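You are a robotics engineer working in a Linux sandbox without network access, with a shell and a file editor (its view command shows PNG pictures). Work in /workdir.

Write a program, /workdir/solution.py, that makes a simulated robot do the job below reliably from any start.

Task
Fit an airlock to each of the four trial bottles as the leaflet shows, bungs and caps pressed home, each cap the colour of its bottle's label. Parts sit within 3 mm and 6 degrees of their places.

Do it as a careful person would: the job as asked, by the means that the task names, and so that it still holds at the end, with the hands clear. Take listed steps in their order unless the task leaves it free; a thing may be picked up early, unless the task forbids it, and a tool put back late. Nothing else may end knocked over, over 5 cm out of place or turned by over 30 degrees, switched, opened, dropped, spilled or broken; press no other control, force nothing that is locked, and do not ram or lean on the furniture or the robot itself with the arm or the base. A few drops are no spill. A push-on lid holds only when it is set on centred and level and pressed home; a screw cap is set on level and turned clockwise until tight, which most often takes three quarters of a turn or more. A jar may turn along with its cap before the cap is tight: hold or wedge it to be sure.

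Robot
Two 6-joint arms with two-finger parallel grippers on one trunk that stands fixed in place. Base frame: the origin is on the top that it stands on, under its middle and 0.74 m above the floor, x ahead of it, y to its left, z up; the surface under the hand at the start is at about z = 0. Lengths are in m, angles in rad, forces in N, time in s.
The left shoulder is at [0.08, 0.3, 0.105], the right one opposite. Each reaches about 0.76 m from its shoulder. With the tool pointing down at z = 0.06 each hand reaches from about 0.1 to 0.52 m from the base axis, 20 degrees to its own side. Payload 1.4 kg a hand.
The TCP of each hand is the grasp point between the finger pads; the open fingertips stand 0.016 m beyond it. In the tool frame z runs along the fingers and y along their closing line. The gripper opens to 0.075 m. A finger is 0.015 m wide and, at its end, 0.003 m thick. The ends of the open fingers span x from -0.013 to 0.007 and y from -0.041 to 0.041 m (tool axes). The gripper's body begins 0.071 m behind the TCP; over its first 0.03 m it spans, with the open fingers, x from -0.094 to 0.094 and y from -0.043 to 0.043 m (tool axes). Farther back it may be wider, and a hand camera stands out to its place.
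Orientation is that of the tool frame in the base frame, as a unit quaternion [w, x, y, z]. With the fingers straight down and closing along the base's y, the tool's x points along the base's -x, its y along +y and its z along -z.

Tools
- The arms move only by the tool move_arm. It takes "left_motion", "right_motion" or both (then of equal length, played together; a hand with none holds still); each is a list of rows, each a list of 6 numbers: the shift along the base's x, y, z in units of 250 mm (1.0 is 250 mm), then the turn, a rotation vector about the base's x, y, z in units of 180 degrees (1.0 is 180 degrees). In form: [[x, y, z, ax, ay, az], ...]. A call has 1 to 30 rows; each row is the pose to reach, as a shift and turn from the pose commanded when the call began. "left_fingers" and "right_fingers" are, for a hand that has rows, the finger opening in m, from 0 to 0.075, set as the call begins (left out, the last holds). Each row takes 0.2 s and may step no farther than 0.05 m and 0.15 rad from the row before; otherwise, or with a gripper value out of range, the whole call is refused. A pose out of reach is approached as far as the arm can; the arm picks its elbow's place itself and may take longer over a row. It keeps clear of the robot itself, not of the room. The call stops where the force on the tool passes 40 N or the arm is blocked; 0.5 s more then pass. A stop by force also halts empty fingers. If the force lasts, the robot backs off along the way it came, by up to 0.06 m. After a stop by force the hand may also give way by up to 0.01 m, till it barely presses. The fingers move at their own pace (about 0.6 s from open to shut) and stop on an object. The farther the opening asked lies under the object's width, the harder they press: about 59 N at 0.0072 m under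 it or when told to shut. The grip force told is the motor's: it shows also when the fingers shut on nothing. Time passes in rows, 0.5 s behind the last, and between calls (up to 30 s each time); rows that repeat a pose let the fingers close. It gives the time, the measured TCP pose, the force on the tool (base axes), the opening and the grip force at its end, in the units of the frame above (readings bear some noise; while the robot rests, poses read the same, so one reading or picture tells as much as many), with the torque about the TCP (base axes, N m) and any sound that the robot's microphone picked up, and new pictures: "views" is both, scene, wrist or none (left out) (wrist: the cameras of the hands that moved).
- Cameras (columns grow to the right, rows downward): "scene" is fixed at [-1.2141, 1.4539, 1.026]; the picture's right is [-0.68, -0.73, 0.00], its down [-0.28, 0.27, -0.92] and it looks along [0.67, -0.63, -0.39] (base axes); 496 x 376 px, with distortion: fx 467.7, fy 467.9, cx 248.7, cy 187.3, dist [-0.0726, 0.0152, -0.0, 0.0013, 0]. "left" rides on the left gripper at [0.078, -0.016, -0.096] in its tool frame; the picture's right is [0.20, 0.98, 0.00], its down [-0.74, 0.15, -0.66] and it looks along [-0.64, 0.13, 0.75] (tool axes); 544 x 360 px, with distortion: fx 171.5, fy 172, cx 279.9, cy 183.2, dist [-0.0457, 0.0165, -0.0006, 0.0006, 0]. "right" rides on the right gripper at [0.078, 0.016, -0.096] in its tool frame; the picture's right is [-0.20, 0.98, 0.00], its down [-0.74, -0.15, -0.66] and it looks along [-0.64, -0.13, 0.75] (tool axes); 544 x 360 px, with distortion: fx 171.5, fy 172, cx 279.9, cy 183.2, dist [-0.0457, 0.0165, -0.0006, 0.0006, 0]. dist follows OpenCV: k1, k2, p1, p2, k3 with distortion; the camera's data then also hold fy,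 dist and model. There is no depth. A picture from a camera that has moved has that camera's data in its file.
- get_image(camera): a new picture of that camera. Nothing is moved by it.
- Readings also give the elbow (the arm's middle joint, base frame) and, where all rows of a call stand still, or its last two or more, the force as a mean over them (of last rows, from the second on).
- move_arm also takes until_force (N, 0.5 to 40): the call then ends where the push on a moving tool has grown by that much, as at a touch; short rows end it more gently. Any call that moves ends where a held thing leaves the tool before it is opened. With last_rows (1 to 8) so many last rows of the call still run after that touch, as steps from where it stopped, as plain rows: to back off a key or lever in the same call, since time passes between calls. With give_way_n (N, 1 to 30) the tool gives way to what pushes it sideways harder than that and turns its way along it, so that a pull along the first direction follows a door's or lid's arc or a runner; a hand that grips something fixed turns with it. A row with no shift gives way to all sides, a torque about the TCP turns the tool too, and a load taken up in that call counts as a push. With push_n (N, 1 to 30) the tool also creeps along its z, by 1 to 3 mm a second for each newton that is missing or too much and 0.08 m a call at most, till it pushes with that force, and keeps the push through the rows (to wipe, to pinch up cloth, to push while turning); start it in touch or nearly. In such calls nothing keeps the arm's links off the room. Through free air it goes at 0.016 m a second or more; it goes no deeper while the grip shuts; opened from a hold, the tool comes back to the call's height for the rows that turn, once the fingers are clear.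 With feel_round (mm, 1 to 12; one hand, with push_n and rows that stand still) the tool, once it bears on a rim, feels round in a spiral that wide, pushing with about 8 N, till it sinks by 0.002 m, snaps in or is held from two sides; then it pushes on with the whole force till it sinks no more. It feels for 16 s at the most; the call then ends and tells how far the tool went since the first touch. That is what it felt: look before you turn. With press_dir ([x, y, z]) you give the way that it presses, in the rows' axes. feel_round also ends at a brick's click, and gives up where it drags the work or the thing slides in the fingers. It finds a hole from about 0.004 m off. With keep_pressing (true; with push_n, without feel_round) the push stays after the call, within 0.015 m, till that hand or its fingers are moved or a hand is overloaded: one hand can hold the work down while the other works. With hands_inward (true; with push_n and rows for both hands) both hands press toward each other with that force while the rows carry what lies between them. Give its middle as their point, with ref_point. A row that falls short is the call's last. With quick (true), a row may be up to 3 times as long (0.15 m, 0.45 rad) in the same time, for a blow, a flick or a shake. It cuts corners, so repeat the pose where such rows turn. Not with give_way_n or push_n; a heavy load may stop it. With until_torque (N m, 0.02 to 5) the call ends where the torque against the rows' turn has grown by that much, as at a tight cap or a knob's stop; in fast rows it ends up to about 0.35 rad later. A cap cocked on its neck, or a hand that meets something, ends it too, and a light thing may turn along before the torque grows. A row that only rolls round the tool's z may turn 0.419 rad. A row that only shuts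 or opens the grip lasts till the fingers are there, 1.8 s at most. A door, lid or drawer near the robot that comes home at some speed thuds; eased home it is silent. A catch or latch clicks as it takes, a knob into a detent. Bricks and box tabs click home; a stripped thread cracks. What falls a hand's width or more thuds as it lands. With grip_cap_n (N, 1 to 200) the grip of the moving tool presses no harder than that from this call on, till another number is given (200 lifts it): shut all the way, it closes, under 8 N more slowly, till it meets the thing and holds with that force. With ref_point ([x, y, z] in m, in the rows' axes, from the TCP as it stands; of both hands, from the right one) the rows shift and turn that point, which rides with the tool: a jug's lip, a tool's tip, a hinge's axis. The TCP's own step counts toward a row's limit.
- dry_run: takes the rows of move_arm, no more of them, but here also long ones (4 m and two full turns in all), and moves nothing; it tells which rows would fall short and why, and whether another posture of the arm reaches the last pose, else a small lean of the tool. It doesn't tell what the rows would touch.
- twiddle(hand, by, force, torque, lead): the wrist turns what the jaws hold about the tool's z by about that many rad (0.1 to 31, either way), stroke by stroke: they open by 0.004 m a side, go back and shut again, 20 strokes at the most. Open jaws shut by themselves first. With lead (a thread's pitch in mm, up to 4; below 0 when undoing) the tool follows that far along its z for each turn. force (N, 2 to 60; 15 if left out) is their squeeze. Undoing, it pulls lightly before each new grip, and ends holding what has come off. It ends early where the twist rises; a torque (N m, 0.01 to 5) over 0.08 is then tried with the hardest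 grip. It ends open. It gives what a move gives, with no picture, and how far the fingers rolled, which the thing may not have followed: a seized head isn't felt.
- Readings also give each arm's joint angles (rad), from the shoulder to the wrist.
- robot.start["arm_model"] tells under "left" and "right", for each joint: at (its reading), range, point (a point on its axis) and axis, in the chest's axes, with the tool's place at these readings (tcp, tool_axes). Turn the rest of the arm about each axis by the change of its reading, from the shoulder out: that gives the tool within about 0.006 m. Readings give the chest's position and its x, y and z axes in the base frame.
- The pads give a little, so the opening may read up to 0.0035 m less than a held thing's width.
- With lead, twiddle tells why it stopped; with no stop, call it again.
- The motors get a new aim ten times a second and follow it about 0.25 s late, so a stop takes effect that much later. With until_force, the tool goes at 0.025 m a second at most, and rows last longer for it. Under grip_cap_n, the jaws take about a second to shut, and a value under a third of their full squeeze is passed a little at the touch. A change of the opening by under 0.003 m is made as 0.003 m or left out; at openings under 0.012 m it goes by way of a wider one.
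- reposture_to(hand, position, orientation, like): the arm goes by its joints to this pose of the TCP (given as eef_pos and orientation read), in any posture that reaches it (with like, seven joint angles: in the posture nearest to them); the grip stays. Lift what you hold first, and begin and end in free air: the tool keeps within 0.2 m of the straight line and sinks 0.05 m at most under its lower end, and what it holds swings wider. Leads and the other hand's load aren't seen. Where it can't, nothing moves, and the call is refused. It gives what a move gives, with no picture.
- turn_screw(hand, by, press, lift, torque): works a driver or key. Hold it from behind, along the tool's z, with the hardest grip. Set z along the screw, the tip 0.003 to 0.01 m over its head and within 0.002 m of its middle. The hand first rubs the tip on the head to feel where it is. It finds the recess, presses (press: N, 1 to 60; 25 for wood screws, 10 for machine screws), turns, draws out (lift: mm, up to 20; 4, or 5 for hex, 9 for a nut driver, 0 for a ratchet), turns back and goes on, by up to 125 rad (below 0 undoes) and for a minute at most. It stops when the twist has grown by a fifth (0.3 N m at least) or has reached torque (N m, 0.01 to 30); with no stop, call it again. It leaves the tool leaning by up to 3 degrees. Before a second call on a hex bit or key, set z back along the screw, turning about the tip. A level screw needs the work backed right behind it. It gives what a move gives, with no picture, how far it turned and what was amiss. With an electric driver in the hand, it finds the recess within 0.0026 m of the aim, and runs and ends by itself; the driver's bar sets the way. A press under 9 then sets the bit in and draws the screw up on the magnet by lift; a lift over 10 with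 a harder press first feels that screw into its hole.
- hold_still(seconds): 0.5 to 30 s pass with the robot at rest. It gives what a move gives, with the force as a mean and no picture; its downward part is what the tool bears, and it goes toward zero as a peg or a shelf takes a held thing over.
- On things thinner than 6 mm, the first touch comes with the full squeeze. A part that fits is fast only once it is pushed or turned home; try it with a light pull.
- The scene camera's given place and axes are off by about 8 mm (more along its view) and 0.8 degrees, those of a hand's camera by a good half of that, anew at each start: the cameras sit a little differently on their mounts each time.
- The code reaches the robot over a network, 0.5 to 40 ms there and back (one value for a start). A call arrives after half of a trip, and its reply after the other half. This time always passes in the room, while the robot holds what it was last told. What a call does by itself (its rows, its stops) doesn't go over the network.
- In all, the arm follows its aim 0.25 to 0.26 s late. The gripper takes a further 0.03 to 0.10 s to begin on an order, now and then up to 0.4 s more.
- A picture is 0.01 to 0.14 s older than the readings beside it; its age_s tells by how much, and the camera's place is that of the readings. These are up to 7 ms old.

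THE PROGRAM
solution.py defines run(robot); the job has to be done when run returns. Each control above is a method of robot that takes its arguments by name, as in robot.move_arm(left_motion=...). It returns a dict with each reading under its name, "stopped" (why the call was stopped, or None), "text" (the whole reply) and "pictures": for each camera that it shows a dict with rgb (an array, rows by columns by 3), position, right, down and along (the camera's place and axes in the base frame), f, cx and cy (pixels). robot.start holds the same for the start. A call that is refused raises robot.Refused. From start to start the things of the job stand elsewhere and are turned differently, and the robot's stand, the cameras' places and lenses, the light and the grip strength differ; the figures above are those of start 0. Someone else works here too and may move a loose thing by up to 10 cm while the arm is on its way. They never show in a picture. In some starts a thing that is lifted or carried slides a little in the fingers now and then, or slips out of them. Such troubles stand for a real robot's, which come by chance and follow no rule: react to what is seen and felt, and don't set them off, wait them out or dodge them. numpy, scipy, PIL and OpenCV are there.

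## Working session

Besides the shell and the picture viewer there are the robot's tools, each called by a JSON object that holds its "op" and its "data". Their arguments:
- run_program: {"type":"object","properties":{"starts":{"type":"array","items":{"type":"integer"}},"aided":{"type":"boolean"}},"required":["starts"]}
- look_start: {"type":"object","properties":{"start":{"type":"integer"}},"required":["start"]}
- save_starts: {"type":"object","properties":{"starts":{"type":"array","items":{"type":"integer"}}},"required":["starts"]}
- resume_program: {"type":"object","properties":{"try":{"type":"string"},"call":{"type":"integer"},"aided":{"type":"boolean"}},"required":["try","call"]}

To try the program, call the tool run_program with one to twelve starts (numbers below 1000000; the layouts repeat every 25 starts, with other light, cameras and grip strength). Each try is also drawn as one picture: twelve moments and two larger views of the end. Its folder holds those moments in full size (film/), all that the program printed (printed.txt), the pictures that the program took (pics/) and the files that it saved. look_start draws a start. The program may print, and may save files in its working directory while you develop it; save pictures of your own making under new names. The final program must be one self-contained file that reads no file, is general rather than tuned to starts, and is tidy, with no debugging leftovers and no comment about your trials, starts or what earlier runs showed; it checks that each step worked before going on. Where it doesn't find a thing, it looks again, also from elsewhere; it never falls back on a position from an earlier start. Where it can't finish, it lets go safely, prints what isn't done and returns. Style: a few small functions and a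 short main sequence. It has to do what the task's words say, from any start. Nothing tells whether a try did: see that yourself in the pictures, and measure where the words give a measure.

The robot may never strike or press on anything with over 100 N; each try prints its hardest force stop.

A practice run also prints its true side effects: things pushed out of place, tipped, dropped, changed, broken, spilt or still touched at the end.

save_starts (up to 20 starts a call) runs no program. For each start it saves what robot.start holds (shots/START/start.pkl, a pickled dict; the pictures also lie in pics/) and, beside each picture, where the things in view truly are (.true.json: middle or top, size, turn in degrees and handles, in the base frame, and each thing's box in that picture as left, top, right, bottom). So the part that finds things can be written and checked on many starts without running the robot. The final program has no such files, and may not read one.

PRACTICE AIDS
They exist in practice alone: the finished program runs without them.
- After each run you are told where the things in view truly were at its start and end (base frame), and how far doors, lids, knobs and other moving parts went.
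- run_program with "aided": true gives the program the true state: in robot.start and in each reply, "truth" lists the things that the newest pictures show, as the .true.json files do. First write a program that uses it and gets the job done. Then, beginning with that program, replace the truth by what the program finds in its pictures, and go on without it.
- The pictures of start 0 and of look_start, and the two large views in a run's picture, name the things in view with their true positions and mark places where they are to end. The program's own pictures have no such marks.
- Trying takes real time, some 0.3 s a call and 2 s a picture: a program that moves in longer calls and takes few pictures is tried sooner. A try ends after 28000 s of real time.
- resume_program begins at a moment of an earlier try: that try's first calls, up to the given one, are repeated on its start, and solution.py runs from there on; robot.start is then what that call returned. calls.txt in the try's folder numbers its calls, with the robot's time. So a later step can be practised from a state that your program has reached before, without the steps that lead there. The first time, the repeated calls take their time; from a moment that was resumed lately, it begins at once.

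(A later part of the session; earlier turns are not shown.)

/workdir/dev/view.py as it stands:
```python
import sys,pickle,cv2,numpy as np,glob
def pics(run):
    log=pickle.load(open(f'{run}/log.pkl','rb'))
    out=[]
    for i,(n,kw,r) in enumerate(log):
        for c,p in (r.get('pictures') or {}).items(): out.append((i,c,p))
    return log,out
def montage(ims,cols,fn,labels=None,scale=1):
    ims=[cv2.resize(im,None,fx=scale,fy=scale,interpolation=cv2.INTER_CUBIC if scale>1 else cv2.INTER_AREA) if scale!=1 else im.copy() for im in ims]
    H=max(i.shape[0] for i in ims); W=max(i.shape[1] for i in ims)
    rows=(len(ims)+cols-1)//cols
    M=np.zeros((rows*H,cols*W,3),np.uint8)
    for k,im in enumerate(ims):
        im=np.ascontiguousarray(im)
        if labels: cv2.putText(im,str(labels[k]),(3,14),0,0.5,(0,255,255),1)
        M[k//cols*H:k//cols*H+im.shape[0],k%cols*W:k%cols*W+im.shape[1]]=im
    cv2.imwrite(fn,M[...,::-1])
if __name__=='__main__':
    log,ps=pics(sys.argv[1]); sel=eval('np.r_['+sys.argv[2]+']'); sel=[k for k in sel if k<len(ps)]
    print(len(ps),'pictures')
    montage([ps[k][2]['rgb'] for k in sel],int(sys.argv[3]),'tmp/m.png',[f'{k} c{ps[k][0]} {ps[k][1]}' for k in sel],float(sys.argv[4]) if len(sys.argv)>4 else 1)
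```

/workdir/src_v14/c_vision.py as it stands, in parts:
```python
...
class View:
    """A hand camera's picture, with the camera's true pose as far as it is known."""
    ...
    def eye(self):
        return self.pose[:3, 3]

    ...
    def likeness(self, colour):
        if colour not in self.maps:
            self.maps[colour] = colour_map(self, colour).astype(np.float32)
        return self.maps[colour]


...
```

View /workdir/tmp/m.png

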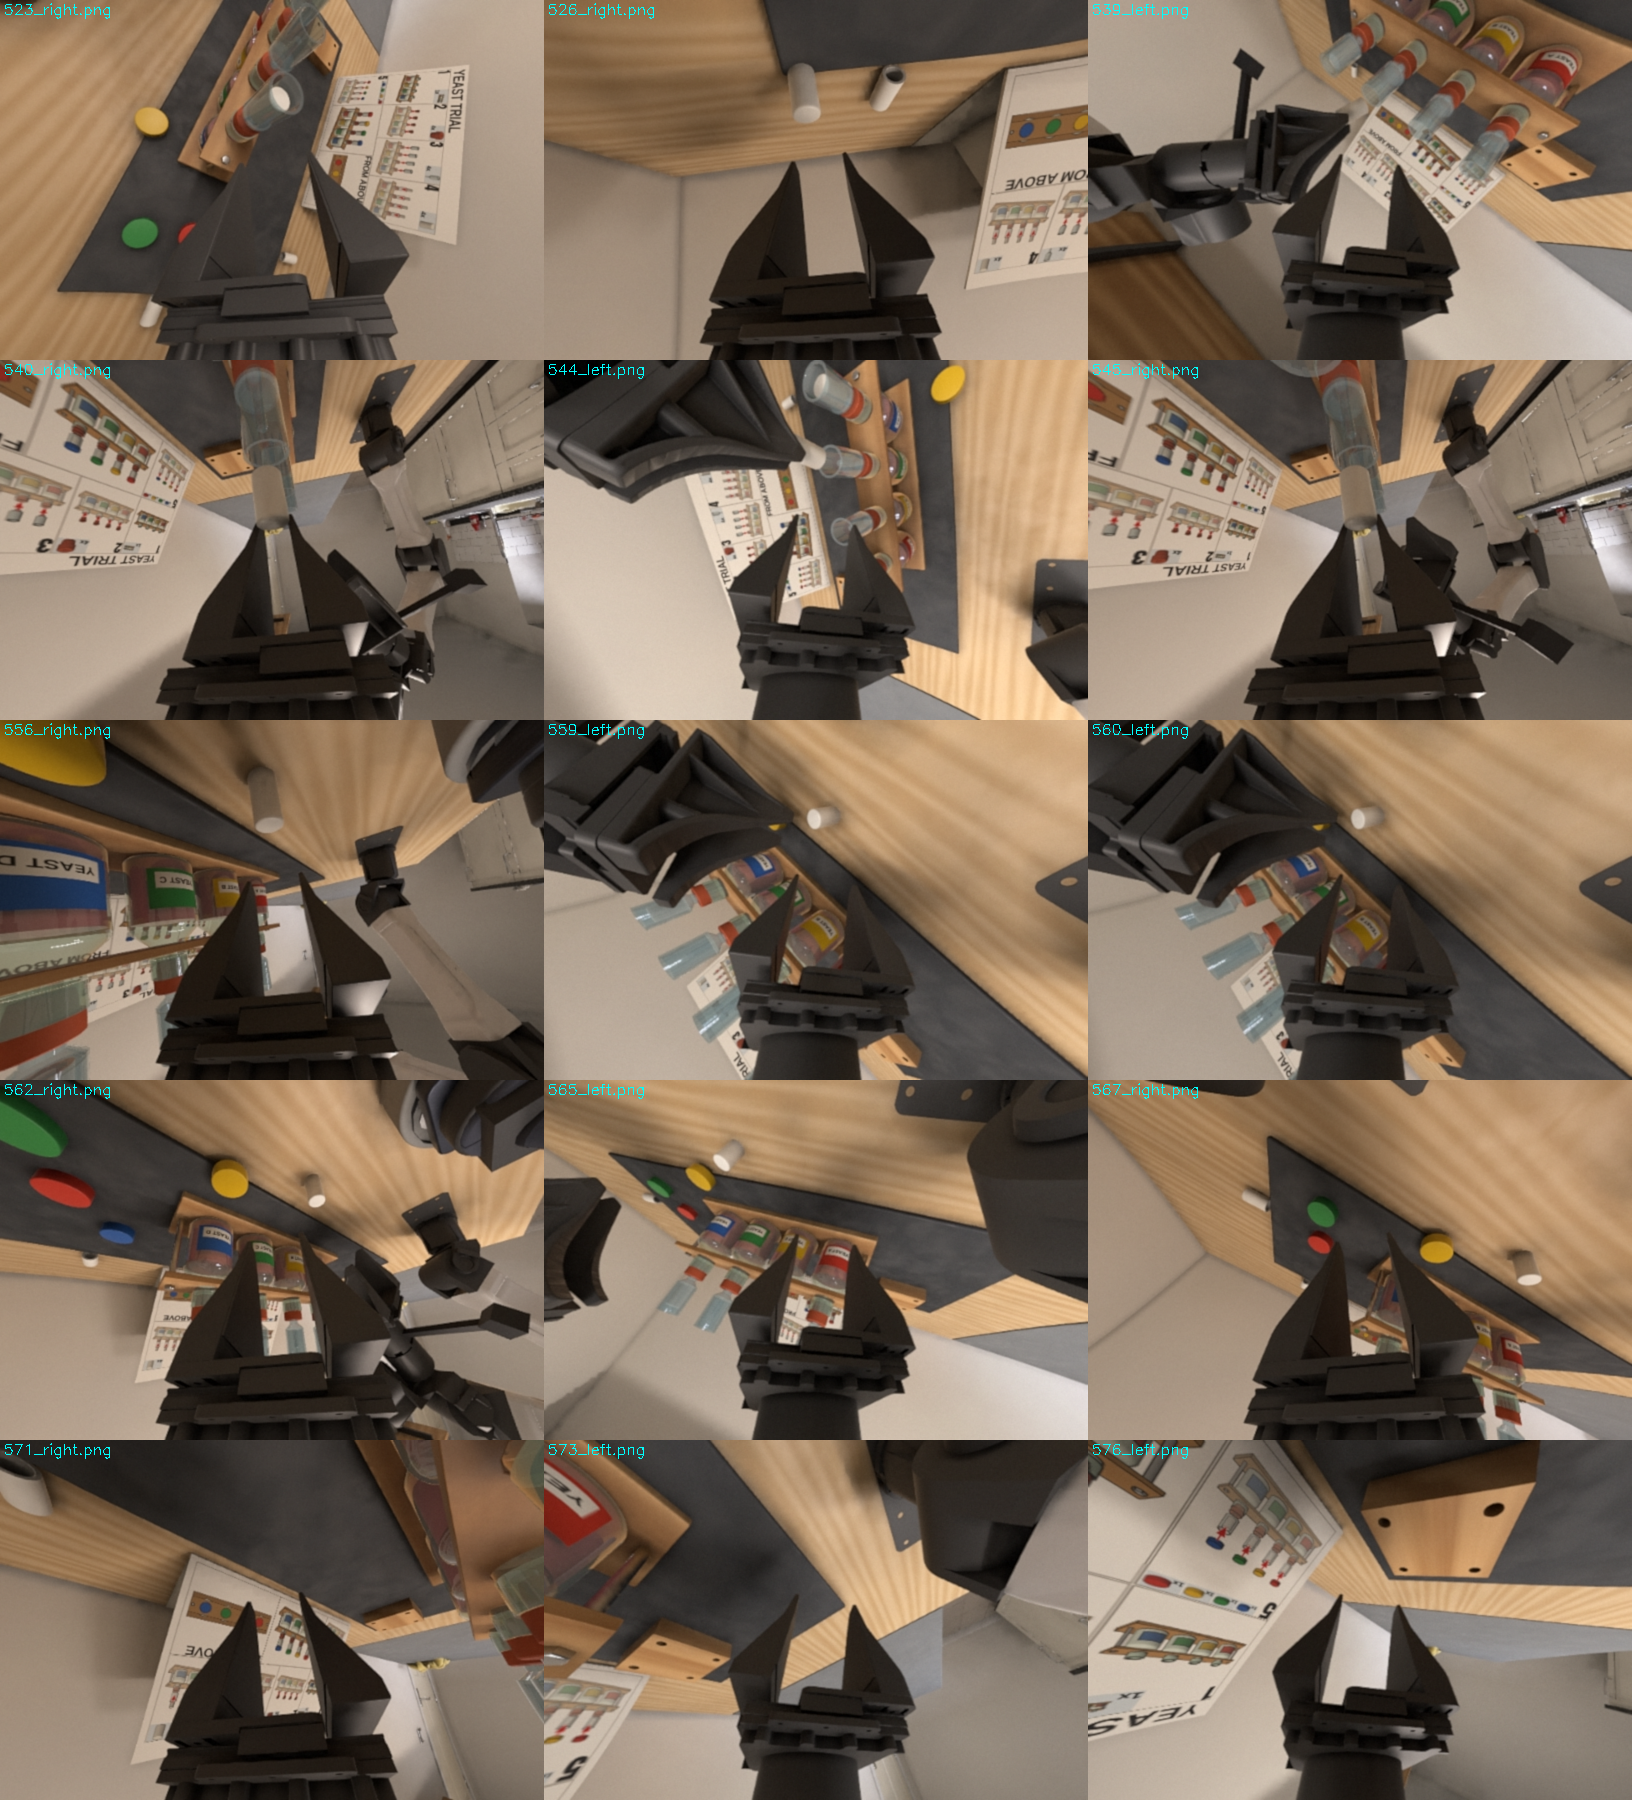

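```bash
cd /workdir; sed -n 70,262p src/d_parts.py; sed -n 1,125p src/c_vision.py; grep -n "def table_colour" -A12 src/*.py
```

```text
    on_mat = (np.abs(x) < MAT_HALF[0] - inset) & (np.abs(y) < MAT_HALF[1] - inset)
    on_block = (np.maximum(np.abs(x - BLOCK.place[0]), np.abs(y - BLOCK.place[1])) < BLOCK_HALF) & block
    return np.where(on_block, BLOCK_TOP, MAT_TOP * on_mat)


def resting(kind, poses):
    """The poses, raised or lowered until the part touches the ground.

    A body's stem stands in the block's holes. At the mat's edge there is leeway: a cup that fell off it lies
    up against it, and a level cap may jut out over it by half.
    """
    points, rise = carry(poses, kind.skin), poses[..., 2, 2, None]
    inset = 0.004 * (kind is CUP) * (np.abs(rise) < 0.5) - 0.006 * (kind is CAP) * (rise > 0.99)
    ground = ground_height(points, (kind is not BODY) | (rise < 0.95), inset)
    return shifted(poses, (ground - points[..., 2]).max(-1)[..., None] * UP)


def toppled(kind, poses):
    """The resting poses, tilted until the part's weight sinks no farther."""
    tilts = np.pad([[0, 0]] + [[np.cos(t), np.sin(t)] for t in np.arange(8) * np.pi / 4], [(0, 0), (3, 1)])
    for angle in [0.05] * 12 + [0.025, 0.012, 0.006]:
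        tries = resting(kind, nudged(poses[:, None], angle * tilts))
        heights = tries[..., 2, 3] + kind.weight_height * tries[..., 2, 2] + 0.001 * angle * length(tilts)
        poses = tries[np.arange(len(poses)), heights.argmin(1)]
    return poses


def view_weights(views, place, scene):
    """How much each view can tell about a place; the six best count."""
    weights = np.array([view.sees(place[None], scene)[0] * ramp(length(view.eye - place), 0.6, 0.15) ** 2
                        for view in views])
    return weights * (weights >= np.sort(weights)[-6:][0])


def borders(kind, poses, view, fringe):
    """Pixels just inside and just outside the outline of each pose, and which of them the view shows."""
    places, axes = poses[:, :3, 3], poses[:, :3, 2]
    to_eye = unit(view.eye - places)
    side = unit(np.cross(axes, to_eye))
    facing = frame(places, np.stack([np.cross(side, axes), side, axes], -1))
    outlines = kind.outlines[(np.degrees(np.arccos(0.999 * dot(axes, to_eye))) // 10).astype(int)]
    points, outward = carry(facing, outlines[:, 0]), outlines[:, 1] @ facing[:, :3, :3].swapaxes(1, 2)
    inside, outside = view.project(points - fringe * outward), view.project(points + fringe * outward)
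    return inside, outside, view.shows(inside) & view.shows(outside) & (points[..., 2] > ground_height(points) - 0.003)


def match(part, poses, views, weights, fringe=0.002):
    """How well the part's colour ends within the fringe of each pose's outline: 1 at best, 0 for nothing."""
    score, seen = np.zeros(len(poses)), 0.15
    for view, weight in zip(views, weights):
        if weight > 0:
            inside, outside, shown = borders(part.kind, poses, view, fringe)
            likeness = view.likeness(part.colour)
            contrast = pick_pixels(likeness, inside) - pick_pixels(likeness, outside)
            score = score + weight * (np.tanh(2.5 * contrast) * shown).mean(1)
            seen = seen + weight * shown.mean(1)
    return score / seen


def edge_match(part, poses, views):
    """How much of each pose's outline runs along edges, whatever lies behind the part."""
    score = 0
    for view in views:
        inside, outside, shown = borders(part.kind, poses, view, 0.0012)
        middle, along = (inside + outside) / 2, (outside - inside) @ [[0, 0.5], [-0.5, 0]]
        across, lengthwise = (length(pick_pixels(view.image, a) - pick_pixels(view.image, b))
                              for a, b in ((inside, outside), (middle - along, middle + along)))
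        clarity = np.tanh((across - lengthwise) / (15 + lengthwise))
        clarity *= 0.5 + 0.5 * pick_pixels(view.likeness(part.colour), inside)
        score = score + np.where(shown, clarity, 0.25).mean(1) / len(views)
    return score


def overlap(kind, poses, scene):
    """From 0 to 1: how far the core of a part at each pose runs into other things."""
    core = kind.balls[kind.balls[:, 3] > 0.01, :3]
    return ramp(scene.gaps(carry(poses, core)).min(-1), 0.004, -0.002)


def refine(part, poses, views, scene, tether=0):
    """Give the part the free resting pose, from about these groups of poses, that fits the views best.

    The tether is what each metre from its present place costs. Returns the score.
    """
    weights, anchor = view_weights(views, part.place, scene), part.kind.bulk(part.pose)
    for count, fringe in zip((24, 16, 10, 6, 4, 2, 1), (0.007, 0.005, 0.004, 0.003, 0.002, 0.002, 0.0015)):
        poses = resting(part.kind, poses)
        scores = match(part, poses.reshape(-1, 4, 4), views, weights, fringe).reshape(poses.shape[:2])
        scores -= overlap(part.kind, poses, scene) + tether * length(part.kind.bulk(poses) - anchor)
        head_start = 30 * (fringe - 0.0015) * (np.abs(poses[:, 0, 2, 2]) > 0.99)    # upright poses are few
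        order = np.argsort(-scores.max(1) - head_start)[:count]
        leaders = toppled(part.kind, poses[order, scores.argmax(1)[order]])
        slides = RANDOM.normal(0, fringe, (len(leaders), 40, 6)) * [0.5, 0.5, 0, 0, 0, 20]
        poses = nudged(leaders[:, None], slides * (np.arange(40) > 0)[:, None])
    part.pose = poses[0, 0]
    return scores.max()


def rough_poses(kind, near):
    """Groups of poses with the part's bulk about a place, one group for each way that it may lie or stand."""
    lying = [[np.cos(t), np.sin(t), rise] for t in np.arange(16) * np.pi / 8 for rise in (0, 0.6)]
    axes = [UP] if kind is CAP else [UP, -UP] + lying
    span = np.linspace(-1, 1, 7) * (0.7 * kind.half_length + 0.005)
    places = near + np.array([[x, y, 0] for x in span for y in span])
    return frame_along(places, np.array(axes)[:, None]) @ frame(-kind.bulk_height * UP)


def colour_votes(colour, grid, views):
    """How much more the views show of the colour at each grid point than round about."""
    votes, seen = 0, 0.15
    for view in views:
        pixels = view.project(grid)
        weight = view.shows(pixels) * ramp(length(grid - view.eye), 0.6, 0.15) ** 2
        votes, seen = votes + weight * pick_pixels(view.likeness(colour), pixels), seen + weight
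    return cv2.GaussianBlur(votes / seen, (0, 0), 1) - cv2.GaussianBlur(votes / seen, (0, 0), 5)


def likely_places(kind, colour, views, scene):
    """Free places on the table where the colour stands out, the likeliest first."""
    grid = np.moveaxis(np.mgrid[-0.36:0.35:0.006, -0.62:0.54:0.006, 0:1], 0, -1)[:, :, 0]
    grid[..., 2] = ground_height(grid) + 0.014
    votes = np.max([colour_votes(colour, grid + rise * UP, views) for rise in [0] + [0.04] * (kind is BODY)], 0)
    votes *= scene.gaps(grid) > 0.004
    peaks = (votes == cv2.dilate(votes, np.ones((7, 7)))) & (votes > 0.08)
    return grid[peaks][np.argsort(-votes[peaks])]


def find_parts(wanted, views, known, least_score):
    """As many of the wanted parts (kind, colour) as the views show besides the known things."""
    scene, guesses, found = Scene(known), [], []
    for kind, colour in dict.fromkeys(wanted):
        tries = 3 * wanted.count((kind, colour)) + (10 if kind in (BODY, CUP) else 2)
        for place in likely_places(kind, colour, views, scene)[:tries]:
            part = Part(kind, frame(place), colour)
            guesses.append((refine(part, rough_poses(kind, place), views, scene), part))
    for score, part in sorted(guesses, key=lambda guess: -guess[0]):
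        short = sum(other.colour == part.colour for other in found) < wanted.count((part.kind, part.colour))
        if score > least_score and short and overlap(part.kind, part.pose, Scene(known + found)) < 0.3:
            found.append(part)
    return found


def snap_to_edges(part, view, others):
    """Slide a resting part onto its edges in a view."""
    start, trust = part.pose, np.diag(np.array([0.003, 0.003, 0.0002, 0.01, 0.01, 0.1]) ** -2)
    for reach in (4, 3, 2, 2):
        weight, pull = softened(*edge_evidence(view, [part], Scene(others + [part]), reach, part.place), PLAY / 2)
        part.pose = nudged(part.pose, np.linalg.solve(weight + trust, pull + trust @ step_between(part.pose, start)))


def turn_closed_end_up(part, views, scene):
    """Let a cup's z point to its closed end: the open one darkens toward the eye. Returns how clear that is."""
    disc = np.array([[x, y, 0] for x in range(-5, 6) for y in range(-5, 6) if x * x + y * y < 27]) / 1000
    evidence = 0.05 * part.axis[2]
    for view, end in itertools.product(views, (1, -1)):
        middle, spots = part.place + end * part.kind.half_length * part.axis, disc @ part.pose[:3, :3].T
        shade = pick_pixels(view.image, view.project(middle + spots))[0].mean(1) + 10
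        near = spots @ (view.eye - middle) >= 0
        weight = ramp(end * unit(view.eye - middle) @ part.axis, 0.25, 0.6) * view_weights([view], middle, scene)[0]
        darkening = np.percentile(shade[~near], 90) / np.percentile(shade[near], 10)
        evidence += end * weight * np.clip((1.16 - darkening) / 0.1, -1.5, 1)
    part.pose = frame_along(part.place, part.axis * (1 if evidence >= 0 else -1))
    return abs(evidence)


def cup_in_mouth(view, mouth):
    """How far off the axis the bright top of a cup shows through the mouth of its body, and how clearly."""
    spokes, offset = turn(np.radians(np.arange(0, 360, 6))[:, None] * UP)[:, 0], np.zeros(3)
    top = mouth - CUP_DEPTH * UP
    for reach in (0.004, 0.001):
        rim = top + offset + 0.01 * spokes
        crossing = rim + (view.eye - rim) * CUP_DEPTH / (view.eye - top)[2]
        seen = (length(crossing - mouth) < 0.0125) & view.shows(view.project(rim))
        offsets = offset + np.mgrid[-reach:reach:0.0002, -reach:reach:0.0002, 0:1].reshape(3, -1).T
        inner, outer = (pick_pixels(view.image, view.project(top + offsets[:, None] + radius * spokes)).mean(-1)
                        for radius in (0.0091, 0.0105))
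        scores = np.tanh((inner - outer) / 30) @ seen / max(seen.sum(), 15)
        scores *= length(offsets) < 0.004
        offset = offsets[scores.argmax()]
    return offset, scores.max()


def read_labels(necks, views, scene):
    """The colours of the labels on the bottles with these necks."""
    around = np.array([[0.036 * np.cos(t), 0.036 * np.sin(t), -depth]
                       for t in np.arange(0, 2 * np.pi, 0.15) for depth in np.arange(0.05, 0.12, 0.004)])
    shares = np.zeros((len(necks), len(CAP_COLOURS)))
    for (i, neck), view in itertools.product(enumerate(necks), views):
        seen = view.sees(neck + around, scene) & (dot(unit(view.eye - neck - around), around * [1, 1, 0]) > 0.018)
        shares[i] += [pick_pixels(view.likeness(c), view.project(neck + around))[0] @ seen for c in CAP_COLOURS]
    shares = (shares + 1) / (shares + 1).sum(0)
    order = max(itertools.permutations(range(len(necks))), key=lambda order: shares[range(len(necks)), order].sum())
    return [CAP_COLOURS[i] for i in order]
# ---------------------------------------------------------------------------- pictures


def ramp(value, low, high):
    return np.clip((value - low) / (high - low), 0, 1)


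def pick_pixels(image, pixels):
    pixels = pixels.astype(np.float32).reshape(-1, pixels.shape[-2], 2)
    return cv2.remap(image, pixels, None, cv2.INTER_LINEAR, borderMode=cv2.BORDER_REPLICATE)


class View:
    """A hand camera's picture, with the camera's true pose as far as it is known."""

    def __init__(self, picture, joints, pose, table=None):
        self.image = cv2.GaussianBlur(picture["rgb"].astype(np.float32), (0, 0), 0.7)
        self.focus, self.centre = np.array([picture["f"], picture["fy"]]), np.array([picture["cx"], picture["cy"]])
        self.distortion, self.joints, self.pose = picture["dist"], joints, pose
        self.free = np.ones(self.image.shape[:2], np.uint8)
        self.maps, self.table_colour = {}, table

    @property
    def eye(self):
        return self.pose[:3, 3]

    def project(self, points):
        local = (points - self.eye) @ self.pose[:3, :3]
        flat = local[..., :2] / np.maximum(local[..., 2:], 1e-3)
        k1, k2, p1, p2, _ = self.distortion
        square = np.minimum(dot(flat, flat), 6)[..., None]
        scale = 1 + k1 * square + k2 * square ** 2 + 2 * (flat @ [p2, p1])[..., None]
        return self.focus * (flat * scale + square * [p2, p1]) + self.centre

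    def shows(self, pixels):
        """Which pixels lie in the picture and clear of the camera's own hand."""
        corner = np.array(self.free.shape[::-1]) - 3
        column, row = np.moveaxis(np.clip(pixels, 0, corner).astype(int), -1, 0)
        return ((pixels > 2) & (pixels < corner)).all(-1) & (self.free[row, column] > 0)

    def sees(self, points, scene):
        seen = self.shows(self.project(points))
        seen[seen] = ~scene.hides(self.eye, points[seen])
        return seen

    def likeness(self, colour):
        if colour not in self.maps:
            self.maps[colour] = colour_map(self, colour).astype(np.float32)
        return self.maps[colour]


def colour_map(view, colour):
    """How much each pixel looks like a material, judged against the colour of the table."""
    if colour in ("wood", "not wood"):
        wood = ramp(view.image[..., 0] - 0.8 * view.image[..., 2], 10, 80)
        return wood if colour == "wood" else 1 - wood
    relative = (view.image + 8) / (view.table_colour + 8)
    red, light, blue = np.moveaxis(np.log(relative), -1, 0)
    red, blue = red - light, blue - light
    crimson = ramp(blue + 0.3 * red, 0.15, 0.27)
    pale = ramp(relative @ [-0.69, 0, 1], 0.33, 0.62) * ramp(blue - red, 0.75, 0.6)
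    return {"bung": lambda: ramp(red + blue, 0.17, 0.35) * ramp(red, 0.1, 0.3) * (1 - crimson),
            "body": lambda: ramp(red, -0.42, -0.32) * (ramp(relative @ [-3.15, 2.63, 1.11], 0, 1.2)
                                                       + 0.3 * pale * ramp(red, -0.05, -0.22)),
            "cup": lambda: ramp(red, -0.3, -0.16) * ramp(red, 0.2, 0) * (0.8 * pale * ramp(blue - red, 0.05, 0.2)
                                                                         + 0.2 * ramp(light, -0.6, -0.2)),
            "red": lambda: ramp(red + blue, 0.35, 0.55) * crimson,
            "yellow": lambda: ramp(blue, -0.25, -0.5) * ramp(red, 0.3, 0.15) * ramp(red, -0.4, -0.2),
            "green": lambda: ramp(red, -0.28, -0.45) * ramp(blue, 0.15, 0),
            "blue": lambda: ramp(blue, 0.33, 0.48) * ramp(red, -0.15, -0.3)}[colour]()


def table_colour(views, scene):
    spots = np.mgrid[-0.25:0.3:0.02, -0.56:0.52:0.02, 0:1].reshape(3, -1).T + 0.002 * UP
    spots = spots[(np.abs(spots[:, :2]) > MAT_HALF + 0.02).any(1)]
    return np.median(np.vstack([pick_pixels(view.image, view.project(spots))[0, view.sees(spots, scene)]
                                for view in views]), 0)


def find_leaflet(views, scene):
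    """Slide the leaflet along the mat, in steps of 1 mm, to where the pictures show its two sides."""
    across, width = np.arange(-0.4, 0.4, 0.001), round(2000 * LEAFLET_HALF)
    points = carry(LEAFLET.pose, np.array([[[0.002, y, z] for z in np.arange(0.01, 0.2, 0.01)] for y in across]))
    edges, seen = 0, 0.5
    for view in views:
        weight = view.sees(points, scene) * ramp(length(points - view.eye), 0.5, 0.15)
        contrast = length(np.gradient(pick_pixels(view.image, view.project(points)), axis=0))
        edges, seen = edges + (weight * np.tanh(contrast / 8)).sum(1), seen + weight.sum(1)
    middle = across[np.argmax((edges / seen)[:-width] + (edges / seen)[width:]) + width // 2]
    return Thing(LEAFLET.shape, shifted(LEAFLET.pose, [0, middle, 0]))


def outline(view, thing, scene):
    """The visible points of a thing's outline, their pixels, outward normals and pixel gradients."""
    points, along, outward = thing.contour(view.eye)
    seen = view.sees(points, scene)
    points, along, outward = points[seen], along[seen], outward[seen]
    pixels = view.project(points)
    normals = unit(view.project(points + 1e-4 * along) - pixels) @ [[0, 1], [-1, 0]]
    rate = dot(view.project(points + 1e-4 * outward) - pixels, normals)[:, None] / 1e-4
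    return points, pixels, normals * np.sign(rate), outward * np.abs(rate)


def edge_offsets(view, colour, pixels, normals, reach):
    """How far along each normal the colour ends, in pixels, and how clearly. Pale parts may show any edge."""
    steps, pale = np.arange(-reach - 2, reach + 2.1, 0.5), colour in ("body", "cup")
    lines = pixels[:, None] + steps[:, None] * normals[:, None]
    colours = sum(pick_pixels(view.image, lines + normals[:, None] @ [[0, by], [-by, 0]]) for by in (-1.2, 0, 1.2)) / 3
    like = pick_pixels(view.likeness(colour), lines)
    contrast = length(colours[:, 5:-3] - colours[:, 3:-5]) * view.shows(lines[:, 4:-4])
    fall = like[:, :-8] - like[:, 8:]
    contrast *= 2.5 * ramp(fall, -0.2, 0.1) if pale else ramp(fall, 0, 0.3)
    steps, each = steps[4:-4], np.arange(len(pixels))
    best = np.argmax(np.sqrt(contrast) * np.exp(-0.5 * (steps / reach) ** 2), 1).clip(1, len(steps) - 2)
    best = (best + np.argmax([contrast[each, best + i] for i in (-1, 0, 1)], 0) - 1).clip(1, len(steps) - 2)
    before, peak, after = (contrast[each, best + i] for i in (-1, 0, 1))
    fine = np.clip(0.5 * (before - after) / np.minimum(before - 2 * peak + after, -1e-6), -0.5, 0.5)
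    return steps[best] + 0.5 * fine, ramp(peak, 4, 20) * (peak >= np.maximum(before, after))


def edge_evidence(view, things, scene, reach, pivot):
    """Normal equations for the nudge about the pivot that brings the things onto their edges."""
    weight, pull = np.zeros((6, 6)), np.zeros(6)
    for thing in things:
        points, pixels, normals, gradients = outline(view, thing, scene)
src/c_vision.py:73:def table_colour(views, scene):
src/c_vision.py-74-    spots = np.mgrid[-0.25:0.3:0.02, -0.56:0.52:0.02, 0:1].reshape(3, -1).T + 0.002 * UP
src/c_vision.py-75-    spots = spots[(np.abs(spots[:, :2]) > MAT_HALF + 0.02).any(1)]
src/c_vision.py-76-    return np.median(np.vstack([pick_pixels(view.image, view.project(spots))[0, view.sees(spots, scene)]
src/c_vision.py-77-                                for view in views]), 0)
src/c_vision.py-78-
src/c_vision.py-79-
src/c_vision.py-80-def find_leaflet(views, scene):
src/c_vision.py-81-    """Slide the leaflet along the mat, in steps of 1 mm, to where the pictures show its two sides."""
src/c_vision.py-82-    across, width = np.arange(-0.4, 0.4, 0.001), round(2000 * LEAFLET_HALF)
src/c_vision.py-83-    points = carry(LEAFLET.pose, np.array([[[0.002, y, z] for z in np.arange(0.01, 0.2, 0.01)] for y in across]))
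src/c_vision.py-84-    edges, seen = 0, 0.5
src/c_vision.py-85-    for view in views:
```

```bash
cd /workdir; export PYTHONPATH=dev:$PYTHONPATH; cat > tmp/cupw.py <<'P'
from lib import *
import json
def load(f):
    p=json.load(open(f[:-3]+'json')); p['rgb']=cv2.imread(f)[...,::-1]; return View(p,None,np.eye(4))
run=sys.argv[1]; num=lambda f:int(f.split('/')[-1].split('_')[0])
fs=sorted(glob.glob(f'runs/{run}/pics/*t.png'),key=num)
tc={}
for s in('left','right'):
    px=np.vstack([load(f).image.reshape(-1,3) for f in fs if s in f and 0<num(f)<70]); px=px[(px[:,0]-px[:,2]>60)&(px[:,1]>.65*px[:,0])]; tc[s]=np.median(px,0)
print(tc); ims=[]
for f in fs:
    if num(f) in eval(sys.argv[2]):
        v=load(f); v.table_colour=tc['left' if 'left' in f else 'right']
        rel=(v.image+8)/(v.table_colour+8); r,l,b=np.moveaxis(np.log(rel),-1,0)
        g=lambda m:np.repeat((m.clip(0,1)*255).astype(np.uint8)[...,None],3,2)
        ims+=[x[:220] for x in (v.image.astype(np.uint8),g(v.likeness('cup')),g((b-r+.1)/.6))]
        if num(f)==556: print([(v.image[y,x],np.array([r[y,x]-l[y,x],l[y,x],b[y,x]-r[y,x],rel[y,x]@[-.69,0,1]])) for x,y in [(265,75),(268,103),(310,75),(230,40)]])
        if num(f)==559: print([(v.image[y,x],np.array([r[y,x]-l[y,x],l[y,x],b[y,x]-r[y,x],rel[y,x]@[-.69,0,1]])) for x,y in [(286,97),(272,99),(320,97),(280,60)]])
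montage(ims,3,'tmp/m.png')
P
python3 tmp/cupw.py 076_start901 '[556,559,562,565,567,526]'
```

```text
{'left': array([194.87, 157.45, 115.78], dtype=float32), 'right': array([152.66, 117.96,  82.03], dtype=float32)}
[(array([99.15, 81.79, 63.14], dtype=float32), array([-0.07, -0.34,  0.17,  0.33])), (array([158.69, 142.65, 128.01], dtype=float32), array([-0.14,  0.18,  0.38,  0.79])), (array([151.64, 119.48,  84.59], dtype=float32), array([-0.02,  0.01,  0.03,  0.34])), (array([98.27, 74.92, 51.91], dtype=float32), array([ 0.  , -0.42,  0.01,  0.21]))]
[(array([162.17, 143.45, 123.96], dtype=float32), array([-0.09, -0.09,  0.24,  0.49])), (array([223.38, 210.03, 197.35], dtype=float32), array([-0.14,  0.28,  0.37,  0.87])), (array([198.76, 161.58, 120.08], dtype=float32), array([-0.01,  0.02,  0.02,  0.33])), (array([185.1 , 150.81, 112.02], dtype=float32), array([-0.01, -0.04,  0.02,  0.31]))]
```

View /workdir/tmp/m.png

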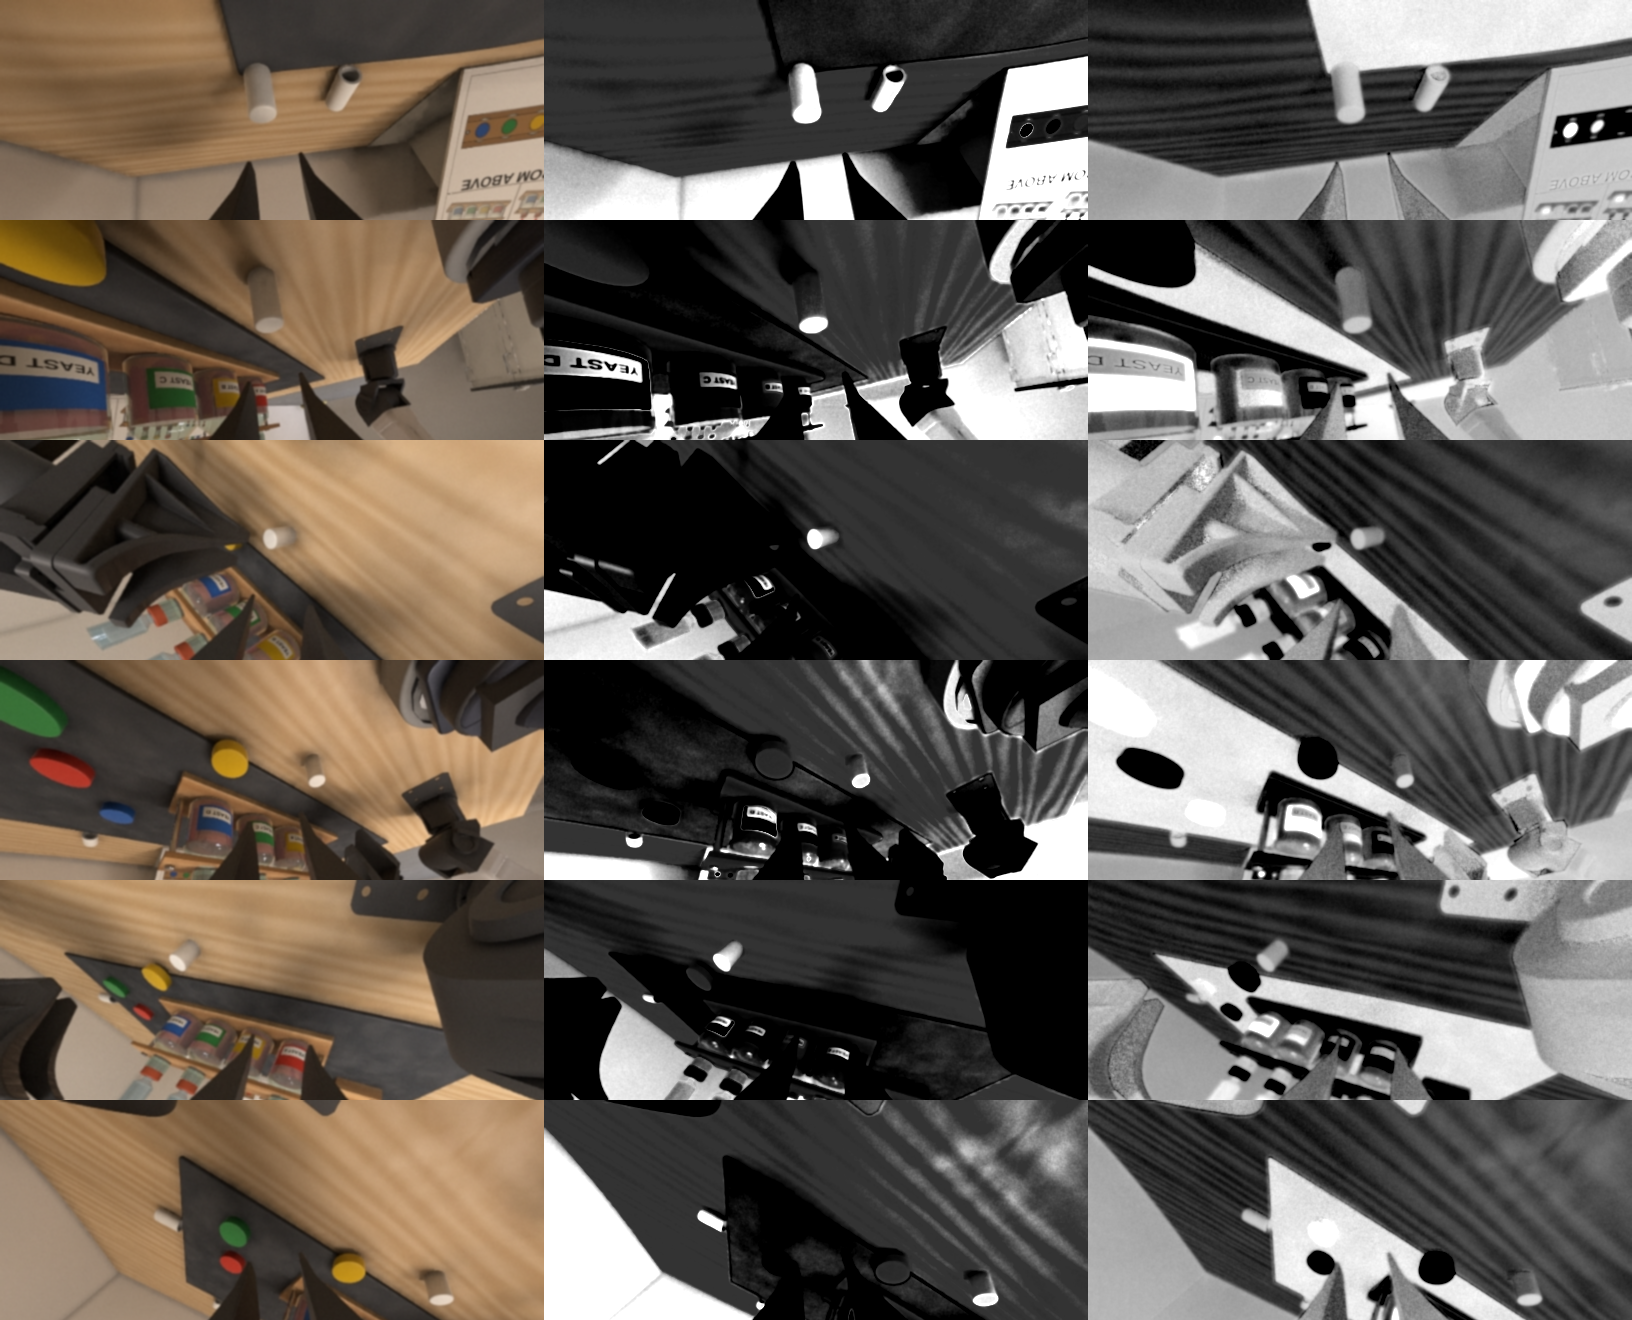

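```bash
cd /workdir; ls cache | head -60 | tr '\n' ' '; du -sh cache; ls dev tmp | tr '\n' ' '; ls -la runs/*/log.pkl | awk '$5>30000000{print $9}' | tr '\n' ' '; df -h /workdir | tail -1
```

```text
007_start100.pkl 007_start101.pkl 007_start103.pkl 007_start105.pkl 008_start102.pkl 008_start104.pkl 008_start106.pkl 008_start107.pkl 008_start108.pkl 008_start109.pkl 008_start110.pkl 008_start111.pkl 008_start112.pkl 008_start113.pkl 008_start114.pkl 008_start115.pkl 020_start116.pkl 022_start117.pkl 022_start118.pkl 022_start119.pkl 022_start120.pkl 022_start121.pkl 022_start122.pkl 022_start123.pkl 022_start124.pkl bore.pkl det100.pkl det101.pkl det102.pkl det103.pkl det104.pkl det105.pkl det106.pkl det107.pkl det108.pkl det109.pkl det110.pkl det111.pkl det112.pkl det113.pkl det114.pkl det115.pkl det116.pkl det117.pkl det118.pkl det119.pkl det120.pkl det121.pkl det122.pkl det123.pkl det124.pkl first_body_028_start101.pkl first_body_028_start102.pkl first_body_028_start104.pkl first_body_028_start106.pkl first_body_028_start111.pkl first_body_028_start116.pkl first_body_028_start117.pkl first_body_028_start118.pkl first_body_028_start120.pkl 3.0G	cache
dev: board0.py boxpnp.py build.sh e1.py e10.py e11.py e12.py e2.py e20.py e21.py e22.py e3.py e4.py e5.py e6.py e7.py e8.py e9.py e_collar.py e_empty.py e_flick.py e_flick2.py e_miss.py e_settle.py e_side.py e_survey.py edge.py eh.py exp_base.py fake.py geo.py kin.py lib.py pool.py probe.py probe2.py probe3.py probe4.py probe5.py sub.py sum.py tail_log.py trace.py view.py  tmp: a.png ba.py back.pkl back.py back2.py back3.pkl back3.py back4.py back5.py back6.py back7.py back8.py back9.py bd.py bias.py bodycol.npy bodycol.py bore.py bore2.py bore3.py bore4.py bore5.py br.py bs.py bt.py cal.py cal10.py cal11.py cal2.py cal3.py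 cal4.py cal5.py cal6.py cal7.py cal8.py cal9.py calls.py cals.pkl capdown.py capmove.py capmove2.py cappress.pkl cappress.py capst.py cl.py col.py col2.pkl col2.py cp2.py crop.py cup29.py cupih.py cups.py cupw.py cut.py cv.py dead.py det.py det_new.txt det_old.txt dry.pkl dry.py dry2.py e1.py ed1.py ends.py err.py fall.py fin.py fl.py fl2.py fr.py fr2.py gain.py gain2.py gain3.py guard.py hand.py hov.py hov2.pkl hov2.py hov3.py hov4.py hovs.py hv.py ih.py ihs.py ins.py ins2.py ins3.py iv.py kp.py l120.py lab.py leaf.py leaf2.py leaf3.py lk.py lv.py m.png marg.py marg.txt mkside.py mont.py near.py neck.py o.txt o1.txt o2.txt occ.npy odd.py off.py oor.py ov.py p809.py patch.py piclist.py plan.py plan_new.txt prop.py q1.py rack1.py rack2.py rack3.py rack4.py reach.py reach2.py res.py sc.py scenes0.png scenes1.png selfc.pkl selfc.py selfc2.py settle.py shape.py short.py show.py side.py side2.py side3.py side4.py side5.py sidevp.py skew.py skew2.py slides.py stack.py stray.py stray2.py stuck.py stuck2.py survey_opt.py sw.py t.py t1.py t2.py t3.py t4.py tilt.py tilt2.py tilts.py tips.py top.py top2.py topv.py tr.py tr2.py two.py two_cup.npy tx.py w117.py wall.py why.py why2.py wide.pkl wide.py wob.py runs/054_start517/log.pkl runs/075_start800/log.pkl runs/075_start802/log.pkl runs/075_start804/log.pkl runs/075_start806/log.pkl runs/075_start808/log.pkl runs/075_start809/log.pkl runs/075_start810/log.pkl runs/075_start812/log.pkl runs/075_start818/log.pkl runs/075_start819/log.pkl runs/075_start822/log.pkl runs/075_start823/log.pkl /dev/vda        252G   19G   63G  23% /
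```

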